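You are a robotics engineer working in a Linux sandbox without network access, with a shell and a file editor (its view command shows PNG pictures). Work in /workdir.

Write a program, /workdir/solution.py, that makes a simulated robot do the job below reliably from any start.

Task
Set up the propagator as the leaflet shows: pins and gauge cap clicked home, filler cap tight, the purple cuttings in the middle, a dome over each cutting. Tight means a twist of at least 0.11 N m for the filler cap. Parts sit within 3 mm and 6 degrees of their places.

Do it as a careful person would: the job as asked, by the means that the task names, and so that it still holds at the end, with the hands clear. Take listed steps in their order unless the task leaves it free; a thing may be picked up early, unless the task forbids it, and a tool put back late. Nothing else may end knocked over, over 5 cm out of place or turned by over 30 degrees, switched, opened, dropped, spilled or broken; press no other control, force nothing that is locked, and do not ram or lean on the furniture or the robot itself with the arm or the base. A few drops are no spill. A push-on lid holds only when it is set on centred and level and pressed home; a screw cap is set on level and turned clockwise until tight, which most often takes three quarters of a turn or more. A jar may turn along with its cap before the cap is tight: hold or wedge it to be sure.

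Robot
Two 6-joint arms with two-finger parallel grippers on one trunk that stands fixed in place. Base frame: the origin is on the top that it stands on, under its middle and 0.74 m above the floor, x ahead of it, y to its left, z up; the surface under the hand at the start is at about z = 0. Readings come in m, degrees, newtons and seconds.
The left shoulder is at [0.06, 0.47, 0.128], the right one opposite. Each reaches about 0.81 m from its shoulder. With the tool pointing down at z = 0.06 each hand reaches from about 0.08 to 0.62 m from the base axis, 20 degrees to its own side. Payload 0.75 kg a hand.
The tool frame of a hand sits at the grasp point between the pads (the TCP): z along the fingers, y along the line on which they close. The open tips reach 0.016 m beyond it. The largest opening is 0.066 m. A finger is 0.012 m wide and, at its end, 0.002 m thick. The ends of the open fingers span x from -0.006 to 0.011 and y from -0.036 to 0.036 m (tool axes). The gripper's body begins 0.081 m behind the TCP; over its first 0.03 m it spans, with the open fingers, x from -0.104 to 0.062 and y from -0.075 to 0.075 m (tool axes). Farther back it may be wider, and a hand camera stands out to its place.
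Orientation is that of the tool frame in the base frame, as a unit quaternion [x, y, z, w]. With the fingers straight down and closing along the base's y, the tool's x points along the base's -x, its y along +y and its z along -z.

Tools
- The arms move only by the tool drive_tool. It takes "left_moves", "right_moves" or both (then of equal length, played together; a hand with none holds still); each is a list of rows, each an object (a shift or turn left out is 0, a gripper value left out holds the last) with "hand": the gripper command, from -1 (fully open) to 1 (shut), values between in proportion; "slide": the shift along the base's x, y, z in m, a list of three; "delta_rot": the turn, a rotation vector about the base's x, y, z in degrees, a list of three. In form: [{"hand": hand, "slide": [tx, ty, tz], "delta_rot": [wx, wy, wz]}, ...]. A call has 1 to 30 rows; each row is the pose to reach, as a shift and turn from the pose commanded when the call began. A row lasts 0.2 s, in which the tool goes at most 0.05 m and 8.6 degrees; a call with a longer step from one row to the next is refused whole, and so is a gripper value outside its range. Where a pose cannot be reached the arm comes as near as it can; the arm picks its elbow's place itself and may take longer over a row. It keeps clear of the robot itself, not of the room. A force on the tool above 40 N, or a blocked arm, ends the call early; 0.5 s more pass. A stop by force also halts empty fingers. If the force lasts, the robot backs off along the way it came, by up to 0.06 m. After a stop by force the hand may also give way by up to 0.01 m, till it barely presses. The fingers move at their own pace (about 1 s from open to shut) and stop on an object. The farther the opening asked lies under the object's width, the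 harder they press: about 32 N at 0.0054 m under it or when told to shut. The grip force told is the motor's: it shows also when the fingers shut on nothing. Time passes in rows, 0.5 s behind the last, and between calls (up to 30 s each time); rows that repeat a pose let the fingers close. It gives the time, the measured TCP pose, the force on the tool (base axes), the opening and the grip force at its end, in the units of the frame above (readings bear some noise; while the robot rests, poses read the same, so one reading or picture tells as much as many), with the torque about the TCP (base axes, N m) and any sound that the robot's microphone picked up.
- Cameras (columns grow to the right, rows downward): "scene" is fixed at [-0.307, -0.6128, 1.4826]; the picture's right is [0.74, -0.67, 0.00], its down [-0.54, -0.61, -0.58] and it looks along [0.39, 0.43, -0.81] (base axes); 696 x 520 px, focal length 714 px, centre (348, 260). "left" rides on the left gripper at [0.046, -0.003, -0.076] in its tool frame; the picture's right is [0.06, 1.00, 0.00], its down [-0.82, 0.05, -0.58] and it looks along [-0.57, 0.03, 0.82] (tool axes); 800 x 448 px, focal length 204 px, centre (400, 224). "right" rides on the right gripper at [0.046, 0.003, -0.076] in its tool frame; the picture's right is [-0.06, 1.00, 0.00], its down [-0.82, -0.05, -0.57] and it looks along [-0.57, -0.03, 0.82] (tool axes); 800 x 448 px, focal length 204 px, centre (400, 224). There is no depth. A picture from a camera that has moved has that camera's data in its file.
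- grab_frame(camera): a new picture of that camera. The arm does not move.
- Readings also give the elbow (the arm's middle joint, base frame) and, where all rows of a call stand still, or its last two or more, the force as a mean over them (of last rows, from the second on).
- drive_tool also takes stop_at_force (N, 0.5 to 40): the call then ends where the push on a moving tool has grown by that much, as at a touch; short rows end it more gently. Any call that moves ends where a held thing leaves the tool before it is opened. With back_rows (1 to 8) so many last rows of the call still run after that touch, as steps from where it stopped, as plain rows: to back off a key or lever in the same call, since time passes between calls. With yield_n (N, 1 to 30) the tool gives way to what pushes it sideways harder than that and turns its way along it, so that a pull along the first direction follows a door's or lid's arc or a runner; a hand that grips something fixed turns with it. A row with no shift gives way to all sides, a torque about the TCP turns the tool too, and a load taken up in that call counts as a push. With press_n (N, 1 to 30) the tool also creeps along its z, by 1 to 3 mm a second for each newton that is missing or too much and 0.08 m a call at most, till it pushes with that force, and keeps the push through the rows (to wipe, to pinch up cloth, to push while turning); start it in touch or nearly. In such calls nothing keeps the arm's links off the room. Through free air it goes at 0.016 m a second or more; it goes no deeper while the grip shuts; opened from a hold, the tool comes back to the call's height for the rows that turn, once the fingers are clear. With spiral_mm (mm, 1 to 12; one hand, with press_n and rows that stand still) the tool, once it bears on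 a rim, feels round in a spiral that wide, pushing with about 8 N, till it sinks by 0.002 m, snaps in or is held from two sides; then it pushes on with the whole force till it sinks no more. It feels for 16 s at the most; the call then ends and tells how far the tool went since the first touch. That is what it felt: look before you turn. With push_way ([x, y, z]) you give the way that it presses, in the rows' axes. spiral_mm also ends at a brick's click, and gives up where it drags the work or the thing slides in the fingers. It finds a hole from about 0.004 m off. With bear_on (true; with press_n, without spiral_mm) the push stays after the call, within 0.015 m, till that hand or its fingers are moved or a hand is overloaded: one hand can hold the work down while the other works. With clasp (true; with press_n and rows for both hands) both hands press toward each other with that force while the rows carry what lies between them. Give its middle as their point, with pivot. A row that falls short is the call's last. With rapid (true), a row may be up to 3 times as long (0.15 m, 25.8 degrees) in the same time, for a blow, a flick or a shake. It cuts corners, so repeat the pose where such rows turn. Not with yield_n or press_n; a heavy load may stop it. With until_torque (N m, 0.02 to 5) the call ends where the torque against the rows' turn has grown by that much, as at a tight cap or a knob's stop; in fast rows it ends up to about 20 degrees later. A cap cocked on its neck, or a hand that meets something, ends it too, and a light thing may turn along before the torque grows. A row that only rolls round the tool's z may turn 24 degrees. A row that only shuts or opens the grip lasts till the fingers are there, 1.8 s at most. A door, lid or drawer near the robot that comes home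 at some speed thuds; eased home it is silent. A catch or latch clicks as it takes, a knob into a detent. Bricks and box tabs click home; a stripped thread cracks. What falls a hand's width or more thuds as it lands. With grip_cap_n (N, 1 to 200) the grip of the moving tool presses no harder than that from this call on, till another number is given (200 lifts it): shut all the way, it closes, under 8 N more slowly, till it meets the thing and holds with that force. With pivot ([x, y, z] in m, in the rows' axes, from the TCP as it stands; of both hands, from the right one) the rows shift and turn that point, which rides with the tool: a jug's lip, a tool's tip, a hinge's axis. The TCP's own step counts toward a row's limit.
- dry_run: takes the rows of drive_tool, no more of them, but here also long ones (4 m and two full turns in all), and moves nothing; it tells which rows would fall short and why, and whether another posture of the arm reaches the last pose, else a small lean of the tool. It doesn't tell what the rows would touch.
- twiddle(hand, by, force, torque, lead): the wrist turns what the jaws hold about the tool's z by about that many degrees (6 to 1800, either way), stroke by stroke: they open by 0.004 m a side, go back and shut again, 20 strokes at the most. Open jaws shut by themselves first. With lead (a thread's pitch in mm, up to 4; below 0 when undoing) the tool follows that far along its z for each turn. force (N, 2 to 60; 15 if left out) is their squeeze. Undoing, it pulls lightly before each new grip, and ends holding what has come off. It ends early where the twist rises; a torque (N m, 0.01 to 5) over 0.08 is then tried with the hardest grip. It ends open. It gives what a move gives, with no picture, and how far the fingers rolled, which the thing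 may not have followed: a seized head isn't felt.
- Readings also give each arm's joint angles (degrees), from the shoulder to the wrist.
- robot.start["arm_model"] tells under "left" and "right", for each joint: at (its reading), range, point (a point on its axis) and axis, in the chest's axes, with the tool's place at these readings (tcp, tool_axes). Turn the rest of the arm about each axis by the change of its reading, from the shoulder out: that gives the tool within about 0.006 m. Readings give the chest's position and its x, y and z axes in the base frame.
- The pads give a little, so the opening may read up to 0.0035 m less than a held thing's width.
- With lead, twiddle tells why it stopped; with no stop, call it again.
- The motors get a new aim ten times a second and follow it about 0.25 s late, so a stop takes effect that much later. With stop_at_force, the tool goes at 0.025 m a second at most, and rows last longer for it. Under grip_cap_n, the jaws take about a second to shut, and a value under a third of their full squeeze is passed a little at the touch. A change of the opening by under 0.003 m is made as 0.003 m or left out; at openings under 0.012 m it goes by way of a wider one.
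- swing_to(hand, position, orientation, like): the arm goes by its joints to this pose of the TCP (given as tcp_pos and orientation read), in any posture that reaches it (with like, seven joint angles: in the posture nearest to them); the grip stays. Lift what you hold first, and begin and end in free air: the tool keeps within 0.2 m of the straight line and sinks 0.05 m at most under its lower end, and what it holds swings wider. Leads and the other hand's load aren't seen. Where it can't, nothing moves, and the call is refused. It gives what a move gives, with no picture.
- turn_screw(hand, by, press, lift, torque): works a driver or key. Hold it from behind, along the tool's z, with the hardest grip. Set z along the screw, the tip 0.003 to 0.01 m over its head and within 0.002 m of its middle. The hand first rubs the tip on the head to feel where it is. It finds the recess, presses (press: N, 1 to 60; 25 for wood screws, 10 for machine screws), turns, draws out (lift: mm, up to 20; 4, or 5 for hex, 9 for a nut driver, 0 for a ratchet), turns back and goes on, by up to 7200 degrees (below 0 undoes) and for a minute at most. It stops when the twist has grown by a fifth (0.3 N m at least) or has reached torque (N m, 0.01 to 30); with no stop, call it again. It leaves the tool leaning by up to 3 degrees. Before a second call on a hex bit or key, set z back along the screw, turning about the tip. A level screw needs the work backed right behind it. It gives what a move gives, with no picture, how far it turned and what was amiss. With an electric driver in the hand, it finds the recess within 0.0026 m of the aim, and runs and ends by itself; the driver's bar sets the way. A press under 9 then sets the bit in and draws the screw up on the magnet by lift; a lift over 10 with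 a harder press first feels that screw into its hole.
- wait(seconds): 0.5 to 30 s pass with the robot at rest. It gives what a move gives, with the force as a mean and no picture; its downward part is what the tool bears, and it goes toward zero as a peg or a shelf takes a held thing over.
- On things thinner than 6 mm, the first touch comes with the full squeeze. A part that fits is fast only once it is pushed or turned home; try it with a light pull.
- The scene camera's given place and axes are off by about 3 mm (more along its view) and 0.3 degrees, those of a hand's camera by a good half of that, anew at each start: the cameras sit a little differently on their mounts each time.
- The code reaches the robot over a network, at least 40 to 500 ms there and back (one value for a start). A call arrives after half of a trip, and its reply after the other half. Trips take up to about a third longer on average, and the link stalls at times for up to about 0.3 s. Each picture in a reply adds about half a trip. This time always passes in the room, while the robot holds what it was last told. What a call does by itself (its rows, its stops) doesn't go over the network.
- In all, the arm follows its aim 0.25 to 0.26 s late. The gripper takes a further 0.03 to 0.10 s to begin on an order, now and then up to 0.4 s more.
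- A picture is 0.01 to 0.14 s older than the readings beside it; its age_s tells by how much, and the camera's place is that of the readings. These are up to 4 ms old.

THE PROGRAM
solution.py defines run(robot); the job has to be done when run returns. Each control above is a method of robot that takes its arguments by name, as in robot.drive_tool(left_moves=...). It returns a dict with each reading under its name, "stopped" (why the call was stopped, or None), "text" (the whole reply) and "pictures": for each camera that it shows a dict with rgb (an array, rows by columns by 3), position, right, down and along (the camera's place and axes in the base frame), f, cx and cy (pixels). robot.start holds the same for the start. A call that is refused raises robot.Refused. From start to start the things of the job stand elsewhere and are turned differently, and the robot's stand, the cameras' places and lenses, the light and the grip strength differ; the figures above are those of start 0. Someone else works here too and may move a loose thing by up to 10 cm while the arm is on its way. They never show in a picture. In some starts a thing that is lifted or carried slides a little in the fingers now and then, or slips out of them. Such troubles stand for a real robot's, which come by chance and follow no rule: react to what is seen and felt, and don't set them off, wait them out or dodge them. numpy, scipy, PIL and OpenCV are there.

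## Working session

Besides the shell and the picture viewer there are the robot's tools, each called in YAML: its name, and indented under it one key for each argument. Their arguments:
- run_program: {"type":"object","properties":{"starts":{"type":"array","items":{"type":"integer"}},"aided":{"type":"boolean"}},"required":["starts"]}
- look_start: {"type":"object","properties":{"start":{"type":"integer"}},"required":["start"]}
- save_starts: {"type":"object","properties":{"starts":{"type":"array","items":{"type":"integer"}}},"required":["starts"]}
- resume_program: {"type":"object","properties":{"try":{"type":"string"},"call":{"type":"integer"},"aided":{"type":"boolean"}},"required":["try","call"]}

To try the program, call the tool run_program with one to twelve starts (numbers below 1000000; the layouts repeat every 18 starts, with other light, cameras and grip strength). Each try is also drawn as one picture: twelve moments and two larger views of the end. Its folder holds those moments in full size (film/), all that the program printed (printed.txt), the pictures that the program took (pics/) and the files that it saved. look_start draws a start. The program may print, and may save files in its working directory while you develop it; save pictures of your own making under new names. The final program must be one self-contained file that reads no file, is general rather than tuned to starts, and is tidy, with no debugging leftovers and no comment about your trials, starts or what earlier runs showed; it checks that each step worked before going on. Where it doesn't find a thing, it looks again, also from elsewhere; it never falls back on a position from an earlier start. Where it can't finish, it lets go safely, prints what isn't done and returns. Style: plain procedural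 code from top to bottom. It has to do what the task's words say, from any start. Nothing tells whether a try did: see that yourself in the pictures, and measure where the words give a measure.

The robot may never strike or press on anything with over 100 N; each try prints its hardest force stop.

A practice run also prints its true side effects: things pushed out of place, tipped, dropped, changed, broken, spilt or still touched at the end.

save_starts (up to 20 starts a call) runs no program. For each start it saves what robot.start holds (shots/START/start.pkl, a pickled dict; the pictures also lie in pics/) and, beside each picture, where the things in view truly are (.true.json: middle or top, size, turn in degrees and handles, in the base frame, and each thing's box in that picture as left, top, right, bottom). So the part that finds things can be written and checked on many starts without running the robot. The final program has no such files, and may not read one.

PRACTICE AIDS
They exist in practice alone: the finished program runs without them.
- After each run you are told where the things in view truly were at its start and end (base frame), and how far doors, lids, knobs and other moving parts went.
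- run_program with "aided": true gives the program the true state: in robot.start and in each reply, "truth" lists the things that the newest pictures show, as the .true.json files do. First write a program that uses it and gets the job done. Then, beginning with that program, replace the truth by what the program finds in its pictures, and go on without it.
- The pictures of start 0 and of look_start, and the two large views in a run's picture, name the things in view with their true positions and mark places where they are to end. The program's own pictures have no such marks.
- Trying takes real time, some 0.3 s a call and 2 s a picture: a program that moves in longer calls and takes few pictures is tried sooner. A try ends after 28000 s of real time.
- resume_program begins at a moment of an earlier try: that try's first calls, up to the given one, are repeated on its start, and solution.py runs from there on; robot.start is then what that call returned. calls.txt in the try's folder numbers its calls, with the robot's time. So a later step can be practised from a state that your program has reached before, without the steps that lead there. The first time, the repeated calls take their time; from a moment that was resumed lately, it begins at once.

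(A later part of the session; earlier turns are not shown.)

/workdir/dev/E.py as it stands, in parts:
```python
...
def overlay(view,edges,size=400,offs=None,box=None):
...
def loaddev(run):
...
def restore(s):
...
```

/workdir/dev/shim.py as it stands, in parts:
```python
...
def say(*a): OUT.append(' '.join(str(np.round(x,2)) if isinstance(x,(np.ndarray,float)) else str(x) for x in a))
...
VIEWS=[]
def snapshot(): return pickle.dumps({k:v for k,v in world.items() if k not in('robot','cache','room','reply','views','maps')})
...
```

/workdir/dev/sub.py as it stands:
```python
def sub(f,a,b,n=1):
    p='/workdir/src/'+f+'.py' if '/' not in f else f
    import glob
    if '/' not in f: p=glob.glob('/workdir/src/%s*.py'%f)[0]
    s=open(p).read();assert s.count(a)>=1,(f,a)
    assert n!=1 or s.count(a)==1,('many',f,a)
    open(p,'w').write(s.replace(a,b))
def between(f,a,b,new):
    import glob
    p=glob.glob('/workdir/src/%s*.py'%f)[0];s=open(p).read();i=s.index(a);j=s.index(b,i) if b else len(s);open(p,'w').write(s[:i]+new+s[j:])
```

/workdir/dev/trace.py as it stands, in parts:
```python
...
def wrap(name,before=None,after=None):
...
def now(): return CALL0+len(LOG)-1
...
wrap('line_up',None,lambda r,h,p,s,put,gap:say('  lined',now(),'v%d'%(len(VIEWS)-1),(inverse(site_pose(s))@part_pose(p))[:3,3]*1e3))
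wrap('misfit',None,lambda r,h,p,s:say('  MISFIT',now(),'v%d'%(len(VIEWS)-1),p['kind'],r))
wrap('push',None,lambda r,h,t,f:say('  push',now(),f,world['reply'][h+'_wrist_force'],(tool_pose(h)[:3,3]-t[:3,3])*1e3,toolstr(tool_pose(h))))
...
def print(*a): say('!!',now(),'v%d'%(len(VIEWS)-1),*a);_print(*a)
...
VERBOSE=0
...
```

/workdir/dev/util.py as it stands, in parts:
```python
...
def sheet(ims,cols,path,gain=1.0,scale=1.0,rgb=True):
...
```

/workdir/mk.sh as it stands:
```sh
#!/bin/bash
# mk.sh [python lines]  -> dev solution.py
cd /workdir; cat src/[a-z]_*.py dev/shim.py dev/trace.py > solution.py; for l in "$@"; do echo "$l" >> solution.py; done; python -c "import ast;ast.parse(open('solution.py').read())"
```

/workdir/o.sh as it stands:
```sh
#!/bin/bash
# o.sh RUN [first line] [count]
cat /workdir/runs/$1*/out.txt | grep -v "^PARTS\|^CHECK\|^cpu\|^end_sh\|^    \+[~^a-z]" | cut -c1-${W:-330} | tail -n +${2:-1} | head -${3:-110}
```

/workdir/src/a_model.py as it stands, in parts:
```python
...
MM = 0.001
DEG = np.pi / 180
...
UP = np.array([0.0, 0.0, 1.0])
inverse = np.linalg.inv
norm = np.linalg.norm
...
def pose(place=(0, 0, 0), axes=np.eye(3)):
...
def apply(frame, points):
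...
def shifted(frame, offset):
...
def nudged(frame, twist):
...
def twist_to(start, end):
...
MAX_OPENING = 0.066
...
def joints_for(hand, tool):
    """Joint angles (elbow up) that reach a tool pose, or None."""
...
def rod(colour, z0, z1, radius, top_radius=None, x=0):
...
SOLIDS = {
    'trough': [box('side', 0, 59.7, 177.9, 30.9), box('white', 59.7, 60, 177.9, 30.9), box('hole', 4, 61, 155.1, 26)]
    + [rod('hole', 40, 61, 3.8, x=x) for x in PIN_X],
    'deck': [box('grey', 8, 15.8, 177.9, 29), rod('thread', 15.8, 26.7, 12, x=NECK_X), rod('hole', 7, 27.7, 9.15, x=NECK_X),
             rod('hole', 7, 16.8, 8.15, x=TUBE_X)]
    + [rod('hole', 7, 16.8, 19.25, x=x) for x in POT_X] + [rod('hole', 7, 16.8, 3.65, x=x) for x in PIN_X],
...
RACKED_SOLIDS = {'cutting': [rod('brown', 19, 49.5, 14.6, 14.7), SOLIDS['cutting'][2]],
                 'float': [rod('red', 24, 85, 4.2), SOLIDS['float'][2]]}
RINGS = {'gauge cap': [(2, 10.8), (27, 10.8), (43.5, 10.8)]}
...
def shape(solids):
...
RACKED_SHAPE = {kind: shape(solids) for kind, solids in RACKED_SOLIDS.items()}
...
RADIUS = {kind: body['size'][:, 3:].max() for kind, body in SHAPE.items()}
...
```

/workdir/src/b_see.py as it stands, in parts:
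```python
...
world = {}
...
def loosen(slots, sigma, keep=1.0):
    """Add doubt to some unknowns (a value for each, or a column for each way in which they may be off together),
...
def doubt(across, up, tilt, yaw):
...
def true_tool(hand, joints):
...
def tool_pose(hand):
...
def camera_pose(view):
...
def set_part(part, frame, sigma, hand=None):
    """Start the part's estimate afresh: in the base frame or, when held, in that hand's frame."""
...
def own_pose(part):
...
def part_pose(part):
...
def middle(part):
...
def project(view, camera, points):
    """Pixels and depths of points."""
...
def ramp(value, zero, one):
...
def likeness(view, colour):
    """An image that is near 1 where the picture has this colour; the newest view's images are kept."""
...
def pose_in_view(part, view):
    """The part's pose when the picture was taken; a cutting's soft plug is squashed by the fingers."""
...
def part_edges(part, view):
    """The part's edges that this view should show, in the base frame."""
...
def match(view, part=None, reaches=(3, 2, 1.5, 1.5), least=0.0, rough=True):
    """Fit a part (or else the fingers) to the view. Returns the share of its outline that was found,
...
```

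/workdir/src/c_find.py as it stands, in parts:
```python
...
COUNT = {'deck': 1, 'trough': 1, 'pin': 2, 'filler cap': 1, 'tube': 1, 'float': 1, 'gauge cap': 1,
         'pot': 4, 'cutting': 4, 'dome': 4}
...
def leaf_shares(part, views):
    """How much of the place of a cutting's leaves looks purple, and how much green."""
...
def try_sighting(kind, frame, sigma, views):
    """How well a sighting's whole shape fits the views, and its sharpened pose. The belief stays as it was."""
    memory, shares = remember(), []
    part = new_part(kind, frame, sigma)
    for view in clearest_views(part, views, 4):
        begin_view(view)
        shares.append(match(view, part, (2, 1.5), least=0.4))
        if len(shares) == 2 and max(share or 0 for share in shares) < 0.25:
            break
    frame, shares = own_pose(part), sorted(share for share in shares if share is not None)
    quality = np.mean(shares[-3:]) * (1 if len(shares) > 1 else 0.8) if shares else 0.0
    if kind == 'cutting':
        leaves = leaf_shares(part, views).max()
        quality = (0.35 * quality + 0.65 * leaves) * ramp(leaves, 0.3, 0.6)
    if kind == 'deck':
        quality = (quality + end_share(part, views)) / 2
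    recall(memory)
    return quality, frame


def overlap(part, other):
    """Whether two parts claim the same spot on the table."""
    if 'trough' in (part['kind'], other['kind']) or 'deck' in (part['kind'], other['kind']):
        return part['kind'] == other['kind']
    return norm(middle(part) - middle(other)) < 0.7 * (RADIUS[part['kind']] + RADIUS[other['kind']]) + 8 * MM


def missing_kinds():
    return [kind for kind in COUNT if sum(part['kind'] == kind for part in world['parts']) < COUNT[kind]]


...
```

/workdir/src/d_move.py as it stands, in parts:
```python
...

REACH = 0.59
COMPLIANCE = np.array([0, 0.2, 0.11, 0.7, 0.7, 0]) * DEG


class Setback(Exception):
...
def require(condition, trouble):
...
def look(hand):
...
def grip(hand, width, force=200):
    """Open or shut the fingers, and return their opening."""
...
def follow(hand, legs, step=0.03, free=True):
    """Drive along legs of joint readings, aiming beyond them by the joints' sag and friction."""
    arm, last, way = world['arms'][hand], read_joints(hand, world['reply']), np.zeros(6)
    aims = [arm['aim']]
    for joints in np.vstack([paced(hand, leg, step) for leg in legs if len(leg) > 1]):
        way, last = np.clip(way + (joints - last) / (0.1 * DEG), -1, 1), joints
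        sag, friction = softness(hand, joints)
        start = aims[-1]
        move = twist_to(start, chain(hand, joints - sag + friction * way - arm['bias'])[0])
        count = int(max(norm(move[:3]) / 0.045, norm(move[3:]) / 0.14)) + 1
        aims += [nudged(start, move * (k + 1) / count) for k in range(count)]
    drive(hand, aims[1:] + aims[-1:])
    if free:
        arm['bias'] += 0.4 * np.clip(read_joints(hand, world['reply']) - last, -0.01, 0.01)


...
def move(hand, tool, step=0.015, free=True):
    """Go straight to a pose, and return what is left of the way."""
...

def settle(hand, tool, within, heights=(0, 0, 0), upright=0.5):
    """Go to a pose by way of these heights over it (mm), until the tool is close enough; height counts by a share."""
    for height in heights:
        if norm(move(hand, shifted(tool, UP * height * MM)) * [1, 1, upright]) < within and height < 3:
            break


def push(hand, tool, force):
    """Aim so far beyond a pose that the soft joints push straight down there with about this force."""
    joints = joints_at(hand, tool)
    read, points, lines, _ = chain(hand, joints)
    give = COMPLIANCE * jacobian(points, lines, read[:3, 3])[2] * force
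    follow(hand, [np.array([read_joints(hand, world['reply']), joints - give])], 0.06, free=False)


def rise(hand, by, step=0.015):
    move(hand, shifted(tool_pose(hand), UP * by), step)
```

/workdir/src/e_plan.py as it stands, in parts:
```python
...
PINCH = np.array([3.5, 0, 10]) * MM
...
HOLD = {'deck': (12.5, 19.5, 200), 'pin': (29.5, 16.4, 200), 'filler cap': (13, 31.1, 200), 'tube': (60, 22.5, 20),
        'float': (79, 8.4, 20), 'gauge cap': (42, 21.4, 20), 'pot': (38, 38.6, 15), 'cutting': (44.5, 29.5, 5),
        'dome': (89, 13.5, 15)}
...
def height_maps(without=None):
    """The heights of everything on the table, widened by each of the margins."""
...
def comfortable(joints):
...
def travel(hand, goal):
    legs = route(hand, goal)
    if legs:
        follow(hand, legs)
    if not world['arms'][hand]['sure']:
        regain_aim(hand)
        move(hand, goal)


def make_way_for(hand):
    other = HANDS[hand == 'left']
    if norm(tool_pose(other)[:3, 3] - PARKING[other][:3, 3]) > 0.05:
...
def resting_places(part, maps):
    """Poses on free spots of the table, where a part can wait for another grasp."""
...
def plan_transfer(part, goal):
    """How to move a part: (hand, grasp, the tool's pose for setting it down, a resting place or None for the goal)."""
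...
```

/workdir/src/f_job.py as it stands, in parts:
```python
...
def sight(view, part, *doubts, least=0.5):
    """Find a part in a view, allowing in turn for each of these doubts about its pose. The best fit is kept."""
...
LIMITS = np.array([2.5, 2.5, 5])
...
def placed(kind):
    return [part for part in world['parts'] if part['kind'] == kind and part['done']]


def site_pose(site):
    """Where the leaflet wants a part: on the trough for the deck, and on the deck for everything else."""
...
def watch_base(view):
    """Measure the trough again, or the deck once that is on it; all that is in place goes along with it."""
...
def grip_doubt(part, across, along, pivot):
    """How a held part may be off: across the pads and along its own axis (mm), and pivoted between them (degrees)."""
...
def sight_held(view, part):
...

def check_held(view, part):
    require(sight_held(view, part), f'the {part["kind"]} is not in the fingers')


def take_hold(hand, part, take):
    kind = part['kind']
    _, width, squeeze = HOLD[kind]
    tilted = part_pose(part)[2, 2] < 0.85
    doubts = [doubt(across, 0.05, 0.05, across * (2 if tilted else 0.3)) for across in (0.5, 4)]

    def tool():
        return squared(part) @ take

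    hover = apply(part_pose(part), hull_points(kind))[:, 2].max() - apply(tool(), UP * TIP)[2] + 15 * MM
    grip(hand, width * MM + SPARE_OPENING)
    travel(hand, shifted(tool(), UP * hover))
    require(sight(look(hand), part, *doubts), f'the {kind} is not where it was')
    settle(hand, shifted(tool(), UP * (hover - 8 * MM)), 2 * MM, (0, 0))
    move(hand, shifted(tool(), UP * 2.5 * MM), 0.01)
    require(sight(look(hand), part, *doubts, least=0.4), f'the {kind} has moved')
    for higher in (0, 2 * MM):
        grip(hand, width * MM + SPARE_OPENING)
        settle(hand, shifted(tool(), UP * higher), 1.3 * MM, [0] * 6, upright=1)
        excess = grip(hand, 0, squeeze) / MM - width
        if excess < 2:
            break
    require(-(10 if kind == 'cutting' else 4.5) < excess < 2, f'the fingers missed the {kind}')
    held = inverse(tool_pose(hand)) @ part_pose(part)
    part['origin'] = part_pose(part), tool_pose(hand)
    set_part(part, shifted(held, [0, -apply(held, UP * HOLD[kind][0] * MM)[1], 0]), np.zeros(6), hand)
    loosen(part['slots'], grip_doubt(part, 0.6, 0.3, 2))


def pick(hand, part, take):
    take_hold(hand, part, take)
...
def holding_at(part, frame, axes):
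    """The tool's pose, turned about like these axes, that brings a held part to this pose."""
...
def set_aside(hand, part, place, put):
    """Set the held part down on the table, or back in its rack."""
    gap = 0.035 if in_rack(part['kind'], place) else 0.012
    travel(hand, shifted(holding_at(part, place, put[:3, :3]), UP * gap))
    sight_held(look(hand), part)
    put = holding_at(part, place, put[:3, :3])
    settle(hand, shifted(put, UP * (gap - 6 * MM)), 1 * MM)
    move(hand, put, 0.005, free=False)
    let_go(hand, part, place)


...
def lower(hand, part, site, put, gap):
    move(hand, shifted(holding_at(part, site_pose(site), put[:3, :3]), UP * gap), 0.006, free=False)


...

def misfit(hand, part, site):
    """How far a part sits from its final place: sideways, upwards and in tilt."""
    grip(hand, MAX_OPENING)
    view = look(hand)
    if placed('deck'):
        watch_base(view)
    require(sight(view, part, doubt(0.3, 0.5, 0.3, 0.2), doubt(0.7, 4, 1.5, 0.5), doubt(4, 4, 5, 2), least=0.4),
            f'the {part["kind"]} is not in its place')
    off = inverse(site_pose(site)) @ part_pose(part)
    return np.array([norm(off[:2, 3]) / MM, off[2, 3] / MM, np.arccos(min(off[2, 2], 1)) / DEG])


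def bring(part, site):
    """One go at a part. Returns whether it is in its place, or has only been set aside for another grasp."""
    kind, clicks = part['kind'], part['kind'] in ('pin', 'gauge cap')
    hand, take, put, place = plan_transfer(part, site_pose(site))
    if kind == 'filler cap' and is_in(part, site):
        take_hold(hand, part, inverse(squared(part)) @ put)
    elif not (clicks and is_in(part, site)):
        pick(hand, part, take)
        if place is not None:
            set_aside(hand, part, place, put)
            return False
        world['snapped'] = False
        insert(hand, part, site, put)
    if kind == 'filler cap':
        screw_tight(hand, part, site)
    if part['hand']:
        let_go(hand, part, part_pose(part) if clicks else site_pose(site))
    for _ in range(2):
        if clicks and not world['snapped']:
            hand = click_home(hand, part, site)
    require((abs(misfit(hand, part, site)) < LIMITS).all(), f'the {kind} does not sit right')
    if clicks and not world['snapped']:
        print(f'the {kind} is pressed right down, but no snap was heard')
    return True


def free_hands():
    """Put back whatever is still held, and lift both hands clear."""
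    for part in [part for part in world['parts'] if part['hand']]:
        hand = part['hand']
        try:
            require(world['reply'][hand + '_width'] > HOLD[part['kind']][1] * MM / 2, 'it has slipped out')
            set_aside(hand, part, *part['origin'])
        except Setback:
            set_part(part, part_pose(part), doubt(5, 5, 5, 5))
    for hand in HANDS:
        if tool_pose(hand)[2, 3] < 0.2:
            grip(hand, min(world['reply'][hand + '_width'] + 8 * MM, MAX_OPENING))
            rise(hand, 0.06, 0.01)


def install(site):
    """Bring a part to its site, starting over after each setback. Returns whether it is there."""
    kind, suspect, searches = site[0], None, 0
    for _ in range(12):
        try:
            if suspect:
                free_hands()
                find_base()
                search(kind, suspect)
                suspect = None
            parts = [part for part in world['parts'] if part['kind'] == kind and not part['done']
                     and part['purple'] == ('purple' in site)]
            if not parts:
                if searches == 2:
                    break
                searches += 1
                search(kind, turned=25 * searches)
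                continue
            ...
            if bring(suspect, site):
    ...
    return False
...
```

```bash
cd /workdir/dev && export OPENBLAS_NUM_THREADS=1 && cat > t20.py <<'E'
from E import *
D=loaddev('022');ims=[]
for z in (19,24):
  RACKED_SHAPE['float']=shape([rod('red',z,85,4.2),SOLIDS['float'][2]])
  for n in (7,8,0):
    restore(D['views'][n][1]);v=D['views'][n][0];p=[p for p in world['parts'] if p['kind']=='float'][0]
    set_part(p,pose([*own_pose(p)[:2,3],.005]),doubt(1,.3,1,1));print(z,n,match(v,p),own_pose(p)[:3,3]*1e3);ims.append(overlay(v,part_edges(p,v),400))
sheet(ims,3,'/workdir/v/a.png')
E
python t20.py
```

```text
19 7 0.744611376740183 [ 401.56 -134.5     4.69]
19 8 0.737121906089584 [ 401.69 -134.5     4.55]
19 0 None [ 401.37 -135.07    5.  ]
24 7 0.904851242273214 [ 402.18 -132.46    4.75]
24 8 0.8606925401989115 [ 401.96 -133.57    4.56]
24 0 None [ 401.37 -135.07    5.  ]
```

View /workdir/v/a.png

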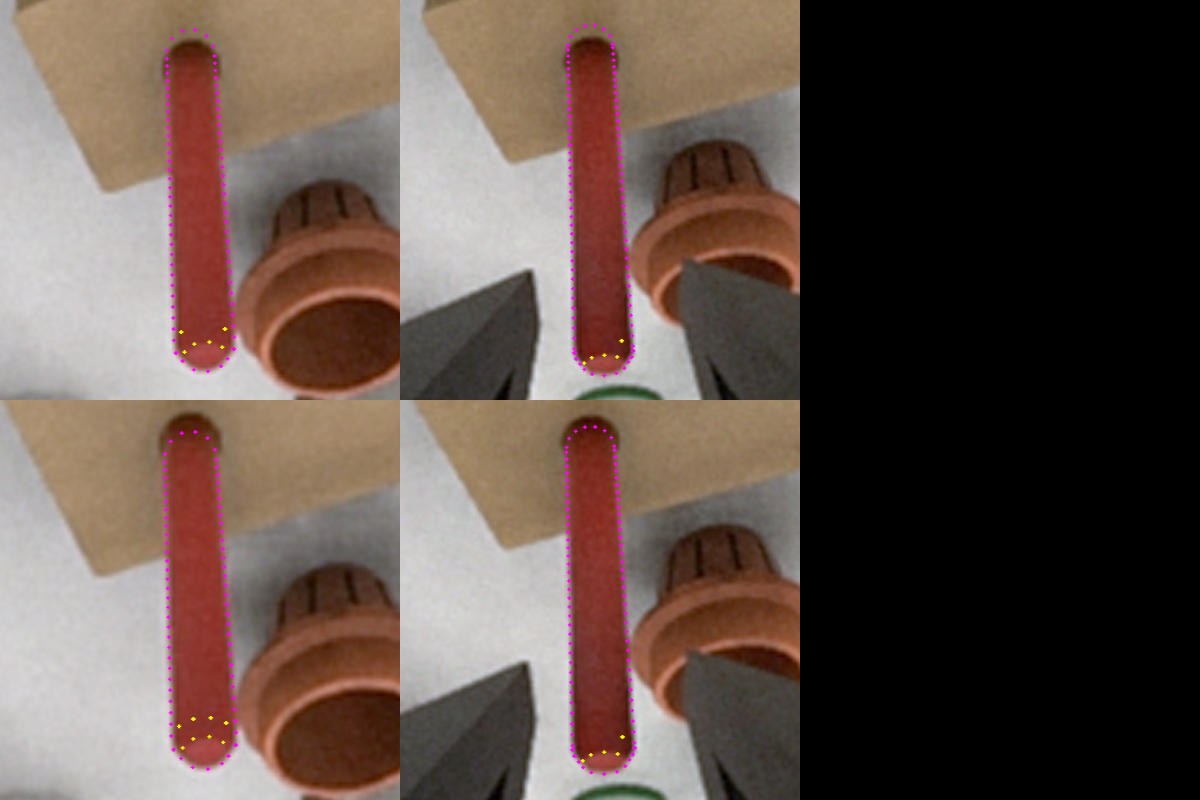

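```bash
cd /workdir/dev && export OPENBLAS_NUM_THREADS=1 && python - <<'E'
from sub import *
sub('a_',"[rod('red', 24, 85, 4.2), SOLIDS['float'][2]]","[rod('side', 20, 24, 4.2), rod('red', 24, 85, 4.2), SOLIDS['float'][2]]")
E
sed -i 's/^  RACKED_SHAPE.*/  pass/; s/(19,24)/(24,)/; s/print(z,n,/print(z,n,(part_edges(p,v)["points"][:,2]<.0292).sum(),/' t20.py; python t20.py; cd ..; grep CHECK runs/023*/out.txt | tail -2; cat >> dev/shim.py <<'E'
def fix_racked():
    for p in world['parts']:
        F=own_pose(p)
        if p['kind']=='cutting' and not p['done'] and F[2,2]>.9: set_part(p,pose([*F[:2,3],.005*(abs(F[1,3]-.43)<.01)]),doubt(1,.3,1,1))
E
./mk.sh "RESUME=('023_start0',725)" "wrap('assemble',fix_racked)"
```

```text
24 7 2 0.8835352547484769 [ 401.59 -134.47    4.7 ]
24 8 4 0.9027260928539544 [ 401.7  -134.46    4.55]
24 0 0 None [ 401.37 -135.07    5.  ]
CHECKPOINT ('cutting', -87, -8.2, 'green') 725
CHECKPOINT end 835
```

resume_program:
  try: "023_start0"
  call: 725

```text
start 0: the program ran to its end; ended at 2798 s after 822 calls; force stops 1, the hardest at 75 N; side effects: planter cutting broken; picture: runs/024_start0/film.png
truly, at the start (base frame, m): propagator trough middle [0.347, 0.169, 0.03], turned -81.0 degrees; propagator deck middle [0.232, 0.192, 0.013], turned -93.0 degrees; wick pot middle [0.104, -0.061, 0.02], turned 175.0 degrees; green cutting middle [0.261, 0.43, 0.055], turned 91.0 degrees; plant dome middle [0.473, 0.252, 0.046], turned 100.0 degrees; wick pot middle [0.529, -0.087, 0.02], turned -14.0 degrees; purple cutting middle [0.093, 0.285, 0.05], turned 18.0 degrees; plant dome middle [0.473, 0.324, 0.046], turned 101.0 degrees; wick pot middle [0.389, -0.066, 0.02], turned 69.0 degrees; purple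 cutting middle [0.327, 0.431, 0.055], turned -109.0 degrees; plant dome middle [0.468, 0.164, 0.046], turned 0.0 degrees; wick pot middle [0.502, -0.012, 0.02], turned 94.0 degrees; green cutting middle [0.491, 0.393, 0.05], turned -45.0 degrees; plant dome middle [0.457, 0.074, 0.046], turned -59.0 degrees; gauge tube middle [0.483, -0.184, 0.036], turned 71.0 degrees; gauge float middle [0.403, -0.132, 0.048], turned 90.0 degrees
truly, at the end (base frame, m): propagator trough middle [0.348, 0.169, 0.03], turned -81.0 degrees; propagator deck middle [0.349, 0.17, 0.065], turned -81.0 degrees; wick pot middle [0.362, 0.084, 0.062], turned 149.0 degrees; green cutting middle [0.334, 0.255, 0.096], turned 51.0 degrees; plant dome middle [0.473, 0.252, 0.046], turned 100.0 degrees; wick pot middle [0.354, 0.141, 0.062], turned 45.0 degrees; purple cutting middle [0.103, 0.246, 0.015], turned 30.0 degrees; plant dome middle [0.473, 0.324, 0.046], turned 101.0 degrees; wick pot middle [0.345, 0.199, 0.062], turned 123.0 degrees; purple cutting middle [0.092, 0.333, 0.012], turned 9.0 degrees; plant dome middle [0.468, 0.164, 0.046], turned 0.0 degrees; wick pot middle [0.335, 0.255, 0.062], turned -76.0 degrees; green cutting middle [0.491, 0.393, 0.05], turned -45.0 degrees; plant dome middle [0.457, 0.074, 0.046], turned -59.0 degrees; gauge tube middle [0.371, 0.038, 0.052], turned 167.0 degrees; deck pin middle [0.375, 0.006, 0.068], turned -60.0 degrees
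the cutting is not in the fingers; trying again
the cutting is not in the fingers; trying again
the cutting is not in the fingers; trying again
the cutting is not in the fingers; trying again
the cutting is not in the fingers; trying again
the cutting is not in the fingers; trying again
the cutting is not in the fingers; trying again
the cutting is not in its place; trying again
the cutting is not in the fingers; trying again
the cutting is not in the fingers; trying again
the cutting is not in the fingers; trying again
the cutting is not in the fingers; trying again
the cutting is not in the fingers; trying again
the cutting is not in the fingers; trying again
the cutting is not in the fingers; trying again
the cutting is not in the fingers; trying again
the cutting is not in the fingers; trying again
the cutting is not where it was; trying again
^^^^^
  File "solution.py", line 952, in require
    raise Setback(trouble)
<run_path>.Setback: the cutting is not done
```

```bash
cd /workdir && W=200 ./o.sh 024 1 100
```

```text
== INSTALL ('cutting', -87, -8.2, 'green')
PLAN 728 v0 cutting@[263 428  54] left take yaw-14 tilt0 put yaw-51 tilt0 
  shut 24.8 4.1
  v2 held cutting [0.63, 0.68, 0.52, 0.75]  [-1.4  0.1 -0.9] [0.  0.1 0. ]
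  lined 749 v4 [-0.66 -0.59 43.17]
  lower 3.0 off [ 1.99 -0.51  2.41]
  v5 held cutting [0.32, 0.32, 0.46, 0.49]  [-2.9  0.1  0.1] [ 0.1 -3.1  0.1]
  v6 held cutting [0.71, 0.72, 0.79, 0.78]  [3.2 0.  1. ] [-0.   4.1  0. ]
  v7 held cutting [0.67, 0.67, 0.71, 0.93]  [ 0.8 -0.6 -4.7] [ 1.1 -1.  -0.1]
  lined 764 v8 [-0.85  0.15 43.81]
  lower 3.0 off [1.19 2.   5.49]
  v9 held cutting [0.37, 0.37, 0.21, -1] FAIL [0. 0. 0.] [0. 0. 0.]
!! 767 v9 the cutting is not in the fingers; trying again
  v10 held cutting [0.55, 0.56, 0.69, 0.45]  [ 1.2 -0.3 -2.2] [ 0.3  1.5 -0.3]
SEARCH 776 v11 cutting {}
  after search ['cutting@[494 389  50]', 'cutting@[ 94 285  50]', 'cutting@[329 428  54]', 'cutting@[263 429  54]'] []
PLAN 791 v15 cutting@[263 429  54] left take yaw-14 tilt0 put yaw-51 tilt0 
  shut 23.9 5.6
  lined 812 v19 [-0.33  0.55 43.56]
  lower 3.0 off [0.75 0.27 3.39]
  v20 held cutting [0.25, 0.25, 0.31, -1] FAIL [0. 0. 0.] [0. 0. 0.]
!! 815 v20 the cutting is not in the fingers; trying again
SEARCH 826 v22 cutting {}
  after search ['cutting@[494 389  50]', 'cutting@[ 94 285  50]', 'cutting@[329 428  54]', 'cutting@[263 429  54]'] []
PLAN 841 v26 cutting@[263 429  54] left take yaw-15 tilt0 put yaw-51 tilt0 
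  shut 24.8 4.0
  v28 held cutting [0.84, 0.76, 0.82]  [-2.2  0.1  0.3] [-0.1 -3.   0. ]
  lined 864 v30 [-0.78  0.15 41.96]
  lower 3.0 off [-1.02 -0.41  4.98]
  v31 held cutting [0.18, 0.18, 0.13, -1] FAIL [0. 0. 0.] [0. 0. 0.]
!! 867 v31 the cutting is not in the fingers; trying again
SEARCH 876 v33 cutting {}
  after search ['cutting@[494 389  50]', 'cutting@[ 94 285  50]', 'cutting@[329 428  54]', 'cutting@[262 429  53]'] []
PLAN 891 v37 cutting@[262 429  53] left take yaw-14 tilt0 put yaw-51 tilt0 
  shut 24.8 4.2
  v39 held cutting [0.75, 0.67, 0.52, 0.84]  [-1.8 -0.1  0.2] [ 0.1 -1.8 -0. ]
  lined 912 v41 [ 0.04 -0.62 44.47]
  lower 3.0 off [ 0.49 -0.16  2.82]
  v42 held cutting [0.21, 0.21, 0.23, -1] FAIL [0. 0. 0.] [0. 0. 0.]
!! 915 v42 the cutting is not in the fingers; trying again
SEARCH 924 v44 cutting {}
  after search ['cutting@[494 389  50]', 'cutting@[ 94 285  50]', 'cutting@[329 428  54]', 'cutting@[262 429  53]'] []
PLAN 939 v48 cutting@[262 429  53] left take yaw-15 tilt0 put yaw-51 tilt0 
  shut 23.9 5.1
  v50 held cutting [0.69, 0.65, 0.77, 0.73]  [-1.7 -0.8  0.1] [ 0.8 -1.9 -0. ]
  lined 960 v52 [ 0.45 -0.24 42.86]
  lower 3.0 off [0.51 0.55 2.93]
  v53 held cutting [0.22, 0.22, 0.19, -1] FAIL [0. 0. 0.] [0. 0. 0.]
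!! 963 v53 the cutting is not in the fingers; trying again
  v54 held cutting [0.47, 0.47, 0.55, 0.55]  [ 0.2  0.1 -0.1] [0.  0.  0.1]
SEARCH 972 v55 cutting {}
  after search ['cutting@[494 389  50]', 'cutting@[ 94 285  50]', 'cutting@[329 428  54]', 'cutting@[261 429  54]'] []
PLAN 987 v59 cutting@[261 429  54] left take yaw-15 tilt0 put yaw-51 tilt0 
  shut 23.9 5.5
  lined 1008 v63 [ 1.3  -0.32 43.78]
  lower 3.0 off [0.05 1.23 3.21]
  v64 held cutting [0.29, 0.29, 0.25, 0.4] FAIL [0. 0. 0.] [0. 0. 0.]
!! 1011 v64 the cutting is not in the fingers; trying again
SEARCH 1020 v66 cutting {}
  after search ['cutting@[494 389  50]', 'cutting@[ 94 285  50]', 'cutting@[329 428  54]', 'cutting@[260 429  54]'] []
PLAN 1035 v70 cutting@[260 429  54] left take yaw-14 tilt0 put yaw-51 tilt0 
  shut 24.8 3.8
  v72 held cutting [0.78, 0.78, 0.61, 0.82]  [-1.7 -0.2 -0.4] [ 0.2 -1.5 -0. ]
  lined 1056 v74 [-0.68  0.18 45.39]
  lower 3.0 off [ 0.64 -0.15  3.14]
  v75 held cutting [0.46, 0.46, 0.18, -1]  [-0.1 -0.  -0.1] [ 0.   0.3 -0. ]
  MISFIT 1064 v76 cutting [ 0.39 -0.04  0.47]
== INSTALL ('cutting', -29, -8.2, 'purple')
PLAN 1066 v77 cutting@[329 428  54] left take yaw-14 tilt0 put yaw-66 tilt0 
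  v77 see cutting [0.41, 0.96]  [-4.   0.7 -0. ] [-0.2 -0.6  0. ]
  shut 25.0 4.3
  v79 held cutting [0.55, 0.46, 0.54, 0.53]  [-1.6  0.2 -0.2] [-0.1 -1.7  0. ]
  lined 1088 v81 [-0.01  0.44 43.28]
  lower 3.0 off [-0.27  0.59  2.39]
  v82 held cutting [0.17, 0.17, 0.27, -1] FAIL [0. 0. 0.] [0. 0. 0.]
!! 1091 v82 the cutting is not in the fingers; trying again
SEARCH 1100 v84 cutting {}
  after search ['cutting@[494 389  50]', 'cutting@[ 94 285  50]', 'cutting@[335 254  94]', 'cutting@[324 429  54]'] []
PLAN 1115 v88 cutting@[324 429  54] left take yaw-15 tilt0 put yaw-66 tilt0 
  shut 24.1 4.9
  v90 held cutting [0.46, 0.49, 0.51, 0.84]  [ 5.8 -0.7  2.6] [-1.1  1.5  0.3]
  v91 held cutting [0.09, 0.12, 0.85, 0.97]  [-13.5   0.4  12.9] [  0.9 -11.2   0.2]
  lined 1136 v92 [ 0.59  0.56 43.96]
  lower 3.0 off [0.03 0.28 3.53]
  v94 see cutting [-1, -1, -1, -1] FAIL [0. 0. 0.] [0. 0. 0.]
!! 1144 v94 the cutting is not in its place; trying again
SEARCH 1146 v95 cutting {}
  after search ['cutting@[494 389  50]', 'cutting@[ 94 285  50]', 'cutting@[335 253  94]'] ['cutting']
PLAN 1161 v99 cutting@[ 94 285  50] left take yaw-75 tilt0 put yaw-66 tilt0 
  shut 24.6 4.2
  v102 held cutting [0.29, 0.29, 0.41, 0.5] FAIL [0. 0. 0.] [0. 0. 0.]
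!! 1179 v102 the cutting is not in the fingers; trying again
SEARCH 1188 v104 cutting {}
  after search ['cutting@[494 389  50]', 'cutting@[335 253  94]', 'cutting@[ 94 286  50]'] ['cutting']
PLAN 1201 v107 cutting@[ 94 286  50] left take yaw-74 tilt0 put yaw-66 tilt0 
  shut 23.9 5.4
  v110 held cutting [0.31, 0.31, 0.39, 0.5] FAIL [0. 0. 0.] [0. 0. 0.]
!! 1218 v110 the cutting is not in the fingers; trying again
SEARCH 1228 v112 cutting {}
  after search ['cutting@[494 389  50]', 'cutting@[335 253  94]', 'cutting@[ 94 286  49]'] ['cutting']
```

```bash
cd /workdir/dev && export OPENBLAS_NUM_THREADS=1 && sed -i 's/im=bright(cv2.warpAffine(v\[.rgb.\],M,(W,H),flags=cv2.INTER_CUBIC),v)/im=bright(cv2.warpAffine(v["rgb"],M,(W,H),flags=cv2.INTER_CUBIC)*float(os.environ.get("G",1)),v)/' show.py && G=1.7 python show.py 024 4 315 4:cutting:70 5:cutting:70 9:cutting:70 20:cutting:70 31:cutting:70 82:cutting:70 90:cutting:70 91:cutting:70 92:cutting:70 93:cutting:70 101:cutting:70 102:cutting:70; cd ..; W=200 ./o.sh 024 100 100 | grep -n -B6 -A6 "drive_tool\]" | head -50
```

```text
49-  v168 held cutting [0.39, 0.38, 0.46, 0.06]  [ 0.1  0.  -0.1] [-0.2  0.  -0.2]
50-  lined 1517 v168 [-0.54  0.05 42.88]
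51-  lower 3.0 off [ 6.31  0.37 16.93]
52-  v169 held cutting [0.11, 0.11, 0.3, 0.11] FAIL [0. 0. 0.] [0. 0. 0.]
53-!! 1520 v169 the cutting is not in the fingers; trying again
54-  v170 held cutting [0.29, 0.29, 0.41, 0.15] FAIL [0. 0. 0.] [0. 0. 0.]
55:   [1527 drive_tool] stopped in row 5 (left hand): the force on the tool passed its limit at 75 N (the readings are from after the stop); the commanded pose is now the measured one
56-SEARCH 1530 v171 cutting {}
57-  after search ['cutting@[494 389  50]', 'cutting@[336 253  93]', 'cutting@[105 245  13] ax[ 0.5  -0.86 -0.03]', 'cutting@[126 192  15] ax[-0.26  0.97  0.  ]'] []
58-PLAN 1543 v174 cutting@[126 192  15] ax[-0.26  0.97  0.  ] left take yaw-74 tilt0 put yaw-120 tilt0 via [0.115 0.041 0.015]
59-  v174 see cutting [0.0, 0.0, 0.0] FAIL [0. 0. 0.] [0. 0. 0.]
60-!! 1547 v174 the cutting is not where it was; trying again
61-Traceback (most recent call last):
```

View /workdir/v/a.png

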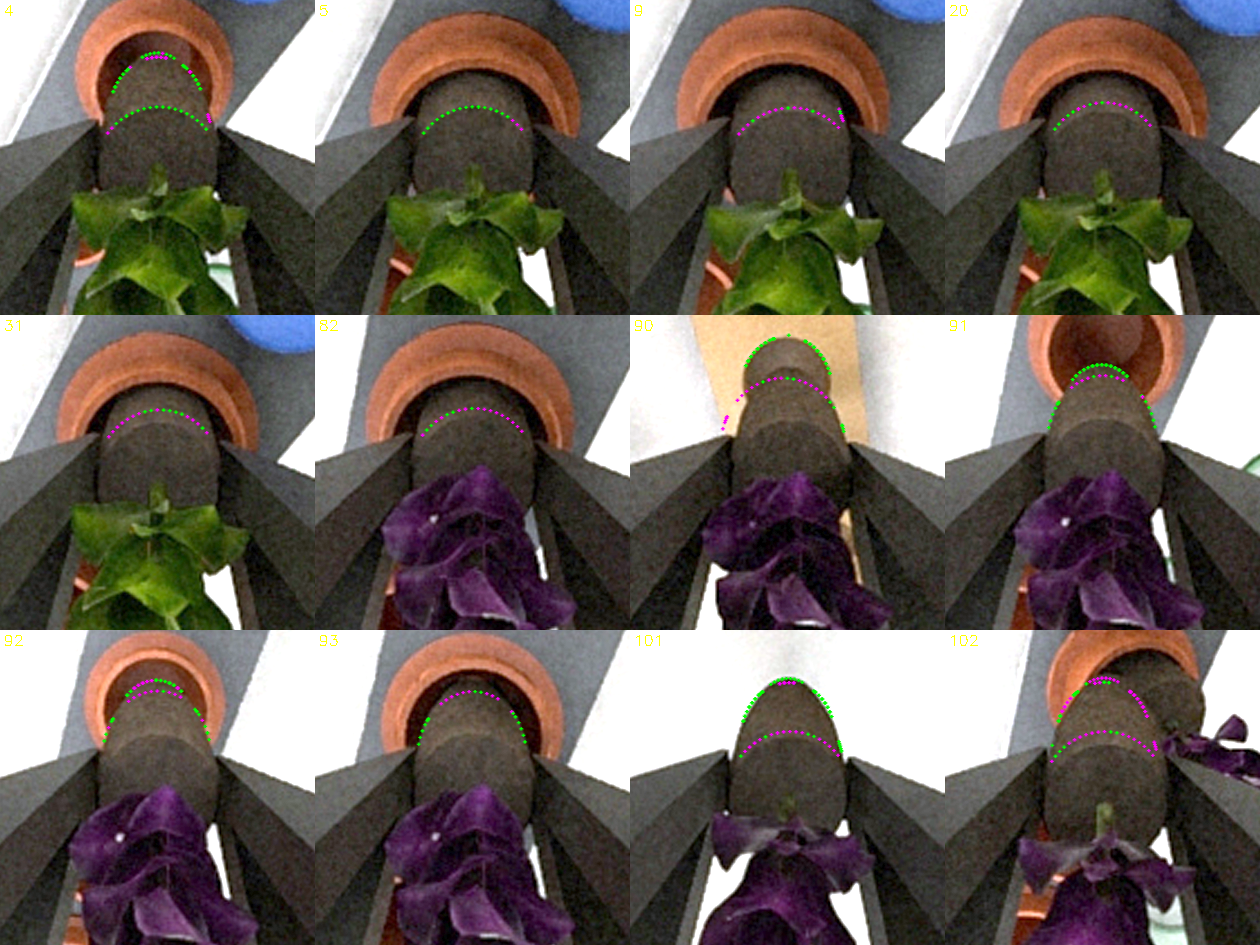

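```bash
cd /workdir/dev && export OPENBLAS_NUM_THREADS=1 && python tx.py 024 725 1520-1528 | cut -c1-200; cat > t21.py <<'E'
from E import *
D=loaddev('024');restore(D['views'][2][1])
def sig(v): return cv2.GaussianBlur(np.clip(likeness(v,'leaf'),0,1),(0,0),2)
for grp in ((2,3,4,5,6,7,8,9,10),(17,18,19,20,21),(90,91,92,93),(101,102,103),(165,166,167,168,169,170)):
    v=D['views'][grp[0]][0];restore(D['views'][grp[0]][1]);T=true_tool(v['hand'],v['joints'])
    u=project(v,camera_pose(v),apply(T,[PINCH+[0,0,-.022]]))[0][0].astype(int);a=sig(v)[u[1]-55:u[1]+55,u[0]-55:u[0]+55];out=[]
    for n in grp[1:]:
        b=sig(D['views'][n][0])[u[1]-85:u[1]+85,u[0]-85:u[0]+85];r=cv2.matchTemplate(b,a,cv2.TM_CCOEFF_NORMED);_,m,_,l=cv2.minMaxLoc(r);out.append('%d:%.2f/%.2f%s'%(n,m,r[30,30],np.array(l)-30))
    print(u,*out)
E
python t21.py; G=1.4 python show.py 024 4 315 94:cutting:110 166:cutting:110 168:cutting:110 169:cutting:110 170:cutting:110 171:cutting:200 95:cutting:200 96:cutting:200
```

```text
1521 drive_tool l {} t 2744.3 [0.0956, 0.2969, 0.0534] [0.611, 0.792, -0.015, 0.024] F [-0.4, 1.0, 14.4] M [0.45, 0.03, 0.07] w 0.0225 []
1522 wait l {'seconds': 0.5} t 2745.6 [0.0957, 0.2968, 0.0534] [0.611, 0.791, -0.015, 0.024] F [0.4, 0.6, 13.6] M [0.44, 0.0, 0.09] w 0.0225 []
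1524 drive_tool l {} t 2747.4 [0.0959, 0.2963, 0.0522] [0.611, 0.791, -0.018, 0.027] F [1.1, 2.5, 29.2] M [0.76, -0.14, 0.1] w 0.0227 []
1525 drive_tool l {} t 2748.5 [0.0958, 0.2958, 0.051] [0.611, 0.791, -0.02, 0.027] F [2.7, 2.2, 20.4] M [0.56, -0.13, 0.05] w 0.0227 []
1526 drive_tool l {} t 2749.9 [0.0945, 0.2943, 0.0507] [0.609, 0.792, -0.023, 0.029] F [1.1, 4.1, 17.9] M [0.49, -0.16, -0.01] w 0.0231 []
1527 drive_tool l {} t 2751.6 [0.0967, 0.2937, 0.0488] [0.608, 0.793, -0.026, 0.033] F [-0.6, -0.8, 4.1] M [-0.2, -0.17, 0.03] w 0.0225 [('stopped', 'stopped in row 5 (left hand): the force on the too
1528 swing_to l {} t 2752.6 [0.0967, 0.2935, 0.0492] [0.608, 0.793, -0.027, 0.032] F [-1.1, 2.8, 5.9] M [0.07, -0.09, 0.01] w 0.0223 [('stops so far', '1, the hardest at 75 N')]
[398 221] 3:0.98/0.98[0 1] 4:0.99/0.98[0 1] 5:0.98/0.96[0 3] 6:0.98/0.96[0 3] 7:0.98/0.96[0 3] 8:0.98/0.96[0 3] 9:0.96/0.88[1 8] 10:0.95/0.87[1 7]
[398 221] 18:0.98/0.98[0 0] 19:0.99/0.99[0 0] 20:0.98/0.98[0 0] 21:0.99/0.99[0 0]
[398 221] 91:0.88/0.87[1 0] 92:0.87/0.87[1 0] 93:0.87/0.87[1 1]
[399 222] 102:0.87/0.69[-3 12] 103:0.87/0.76[-3  9]
[399 222] 166:0.82/0.73[-2  5] 167:0.74/0.49[-6 29] 168:0.57/0.33[-4 30] 169:0.43/0.20[13 30] 170:0.47/0.26[21 30]
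```

View /workdir/v/a.png

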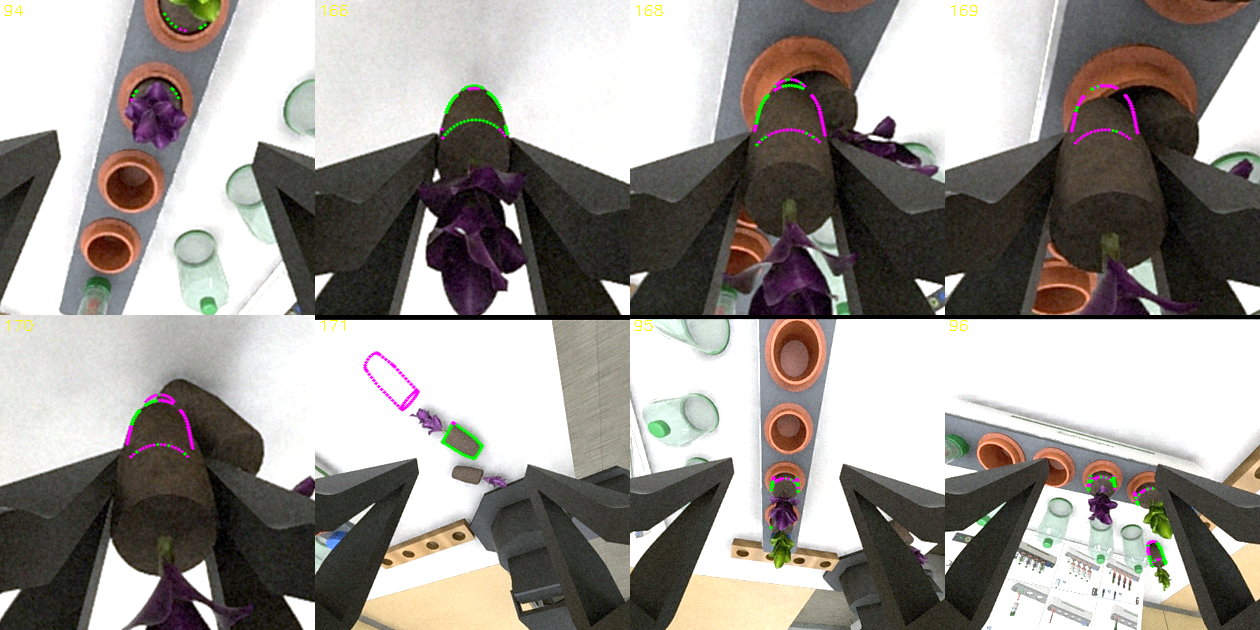

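```bash
cd /workdir/dev && export OPENBLAS_NUM_THREADS=1 && python - <<'E'
from sub import *
# --- guarded moves
sub('d_','''    if free:
        arm['bias']''','''    if free and tool_pose(hand)[2, 3] - true_tool(hand, last)[2, 3] < BLOCKED:
        arm['bias']''')
sub('d_',"REACH = 0.59\n","REACH = 0.59\n# A tool that stays this far above its goal has met something.\nBLOCKED = 6 * MM\n")
between('d_','def settle(','def push(','''def settle(hand, tool, within, heights=(0, 0, 0), upright=0.5):
    """Go to a pose by way of these heights over it (mm), until the tool is close enough; height counts by a share."""
    for height in heights:
        left = move(hand, shifted(tool, UP * height * MM))
        if norm(left * [1, 1, upright]) < within and height < 3 or left[2] < -BLOCKED:
            break


def descend(hand, tool):
    """Go down to a pose slowly and in short stages. Where something is in the way, ease off and return False."""
    start = tool_pose(hand)
    way = twist_to(start, tool)
    for share in np.linspace(0, 1, int(norm(way[:3]) / 0.015) + 2)[1:]:
        if move(hand, nudged(start, way * share), 0.006, free=False)[2] < -BLOCKED:
            move(hand, tool_pose(hand), free=False)
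            return False
    return True


''')
sub('e_','''        move(hand, goal)


def make_way''','''        move(hand, goal)
    require(tool_pose(hand)[2, 3] < goal[2, 3] + 2 * BLOCKED, f'something is in the way of the {hand} hand')


def make_way''')
sub('f_','''    move(hand, shifted(holding_at(part, site_pose(site), put[:3, :3]), UP * gap), 0.006, free=False)
''','''    descend(hand, shifted(holding_at(part, site_pose(site), put[:3, :3]), UP * gap))
''')
sub('f_','''    move(hand, shifted(tool(), UP * 2.5 * MM), 0.01)
''','''    require(descend(hand, shifted(tool(), UP * 2.5 * MM)), f'the fingers do not get down to the {kind}')
''')
sub('f_','''    move(hand, put, 0.005, free=False)
''','''    descend(hand, put)
''')
# --- cuttings by their leaves
sub('f_','''def check_held(view, part):
    require(sight_held(view, part), f'the {part["kind"]} is not in the fingers')
''','''def leaves_in_hand(view, part, half):
    """A patch of the picture around the leaves of a held cutting, bright where they are."""
    centre = project(view, camera_pose(view), apply(pose_in_view(part, view), UP * 0.066))[0]
    return cv2.getRectSubPix(cv2.GaussianBlur(likeness(view, 'leaf'), (0, 0), 2), (2 * half, 2 * half), centre.tolist())


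def check_held(view, part):
    """A cutting's dark plug shows too poorly in the fingers, so its leaves have to be where they were at the grip."""
    if part['kind'] == 'cutting':
        fits = cv2.matchTemplate(leaves_in_hand(view, part, 85), part['leaves'], cv2.TM_CCOEFF_NORMED)
        _, fit, _, corner = cv2.minMaxLoc(fits)
        require(fit > 0.55 and norm(np.array(corner) - 30) < 10, 'the cutting has slipped')
    else:
        require(sight_held(view, part), f'the {part["kind"]} is not in the fingers')
''')
sub('f_','''    loosen(part['slots'], grip_doubt(part, 0.6, 0.3, 2))
''','''    loosen(part['slots'], grip_doubt(part, 0.6, 0.3, 2))
    if kind == 'cutting':
        part['leaves'] = leaves_in_hand(look(hand), part, 55)
''')
between('f_','def misfit(','def bring(','''def sits_right(part, site):
    off = inverse(site_pose(site)) @ part_pose(part)
    return (np.array([norm(off[:2, 3]) / MM, abs(off[2, 3]) / MM, np.arccos(min(off[2, 2], 1)) / DEG]) < LIMITS).all()


def inspect(hand, part, site):
    """See that a part which has been let go is in its place. From above, a cutting shows only its leaves."""
    grip(hand, MAX_OPENING)
    view = look(hand)
    if placed('deck'):
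        watch_base(view)
    if part['kind'] == 'cutting':
        seen = leaf_shares(part, [view])[0 if part['purple'] else 1] > 0.5
    else:
        seen = sight(view, part, doubt(0.3, 0.5, 0.3, 0.2), doubt(0.7, 4, 1.5, 0.5), doubt(4, 4, 5, 2), least=0.4)
    require(seen and sits_right(part, site), f'the {part["kind"]} does not sit right')


''')
sub('f_','''    require((abs(misfit(hand, part, site)) < LIMITS).all(), f'the {kind} does not sit right')
''','''    inspect(hand, part, site)
''')
sub('f_','''    hand, take, put, place = plan_transfer(part, site_pose(site))
''','''    if not clicks and kind != 'filler cap' and sits_right(part, site):
        return True
    hand, take, put, place = plan_transfer(part, site_pose(site))
''')
sub('c_','''    if 'trough' in (part['kind'], other['kind']) or 'deck' in (part['kind'], other['kind']):
''','''    if other['done'] or {'trough', 'deck'} & {part['kind'], other['kind']}:
''')
sub('c_','''        return part['kind'] == other['kind']
    return norm''','''        return part['kind'] == other['kind'] and norm(middle(part) - middle(other)) < 1.2 * RADIUS[part['kind']]
    return norm''')
s=open('trace.py').read()
s=s.replace("wrap('misfit',None,lambda r,h,p,s:say('  MISFIT',now(),'v%d'%(len(VIEWS)-1),p['kind'],r))","""def mf(p,s):
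    o=inverse(site_pose(s))@part_pose(p);return np.array([norm(o[:2,3])*1e3,o[2,3]*1e3,np.arccos(min(o[2,2],1))/DEG])
wrap('inspect',None,lambda r,h,p,s:say('  MISFIT',now(),'v%d'%(len(VIEWS)-1),p['kind'],mf(p,s),leaf_shares(p,[VIEWS[-1][0]]) if p['kind']=='cutting' else ''))
wrap('descend',None,lambda r,h,t:r or say('  BLOCKED',now(),world['reply'][h+'_wrist_force']))
def lv(view,part):
    if part['kind']=='cutting':
        _,fit,_,c=cv2.minMaxLoc(cv2.matchTemplate(leaves_in_hand(view,part,85),part['leaves'],cv2.TM_CCOEFF_NORMED));VIEWS[view['n']][1]=snapshot()
        if VERBOSE or fit<.8 or norm(np.array(c)-30)>3: say('  v%d leaves'%view['n'],fit,np.array(c)-30)
wrap('check_held',lv)""")
open('trace.py','w').write(s)
E
grep -n "def free_hands" -A16 ../src/f_job.py | head -3
```

```text
391:def free_hands():
392-    """Put back whatever is still held, and lift both hands clear."""
393-    for part in [part for part in world['parts'] if part['hand']]:
```

```bash
cd /workdir/dev && export OPENBLAS_NUM_THREADS=1 && python - <<'E'
from sub import *
sub('f_','''        hand = part['hand']
        try:
            require(world['reply'][hand + '_width'] > HOLD[part['kind']][1] * MM / 2, 'it has slipped out')
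            set_aside(hand, part, *part['origin'])
''','''        hand, tool, places = part['hand'], tool_pose(part['hand']), [part['origin']]
        if part['kind'] == 'cutting' and part_pose(part)[2, 2] > 0.85:
            places = [(place, tool) for place in resting_places(part, height_maps())
                      if comfortable(joints_for(hand, holding_at(part, place, tool[:3, :3])))] + places
        try:
            require(world['reply'][hand + '_width'] > HOLD[part['kind']][1] * MM / 2, 'it has slipped out')
            set_aside(hand, part, *places[0])
''')
sub('f_','''    kind, suspect, searches = site[0], None, 0
''','''    kind, suspect, searches, known = site[0], None, 0, len(of_kind(site[0]))
''')
sub('f_','''            parts = [part for part in world['parts'] if part['kind'] == kind and not part['done']
                     and part['purple'] == ('purple' in site)]
            if not parts:
''','''            parts = [part for part in of_kind(kind) if not part['done'] and part['purple'] == ('purple' in site)]
            if not parts or len(of_kind(kind)) < known:
''')
sub('f_',"    return [part for part in world['parts'] if part['kind'] == kind and part['done']]","    return [part for part in of_kind(kind) if part['done']]")
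sub('c_','''def missing_kinds():
    return [kind for kind in COUNT if sum(part['kind'] == kind for part in world['parts']) < COUNT[kind]]
''','''def of_kind(kind):
    return [part for part in world['parts'] if part['kind'] == kind]


def missing_kinds():
    return [kind for kind in COUNT if len(of_kind(kind)) < COUNT[kind]]
''')
sub('c_','''        leaves = leaf_shares(part, views).max()
        quality = (0.35 * quality + 0.65 * leaves) * ramp(leaves, 0.3, 0.6)
''','''        quality = (0.15 + 0.85 * quality) * ramp(leaf_shares(part, views).max(), 0.3, 0.55)
''')
E
cd ..; ./mk.sh "RESUME=('023_start0',725)" "wrap('assemble',fix_racked)"
```

```text
(no output)
```

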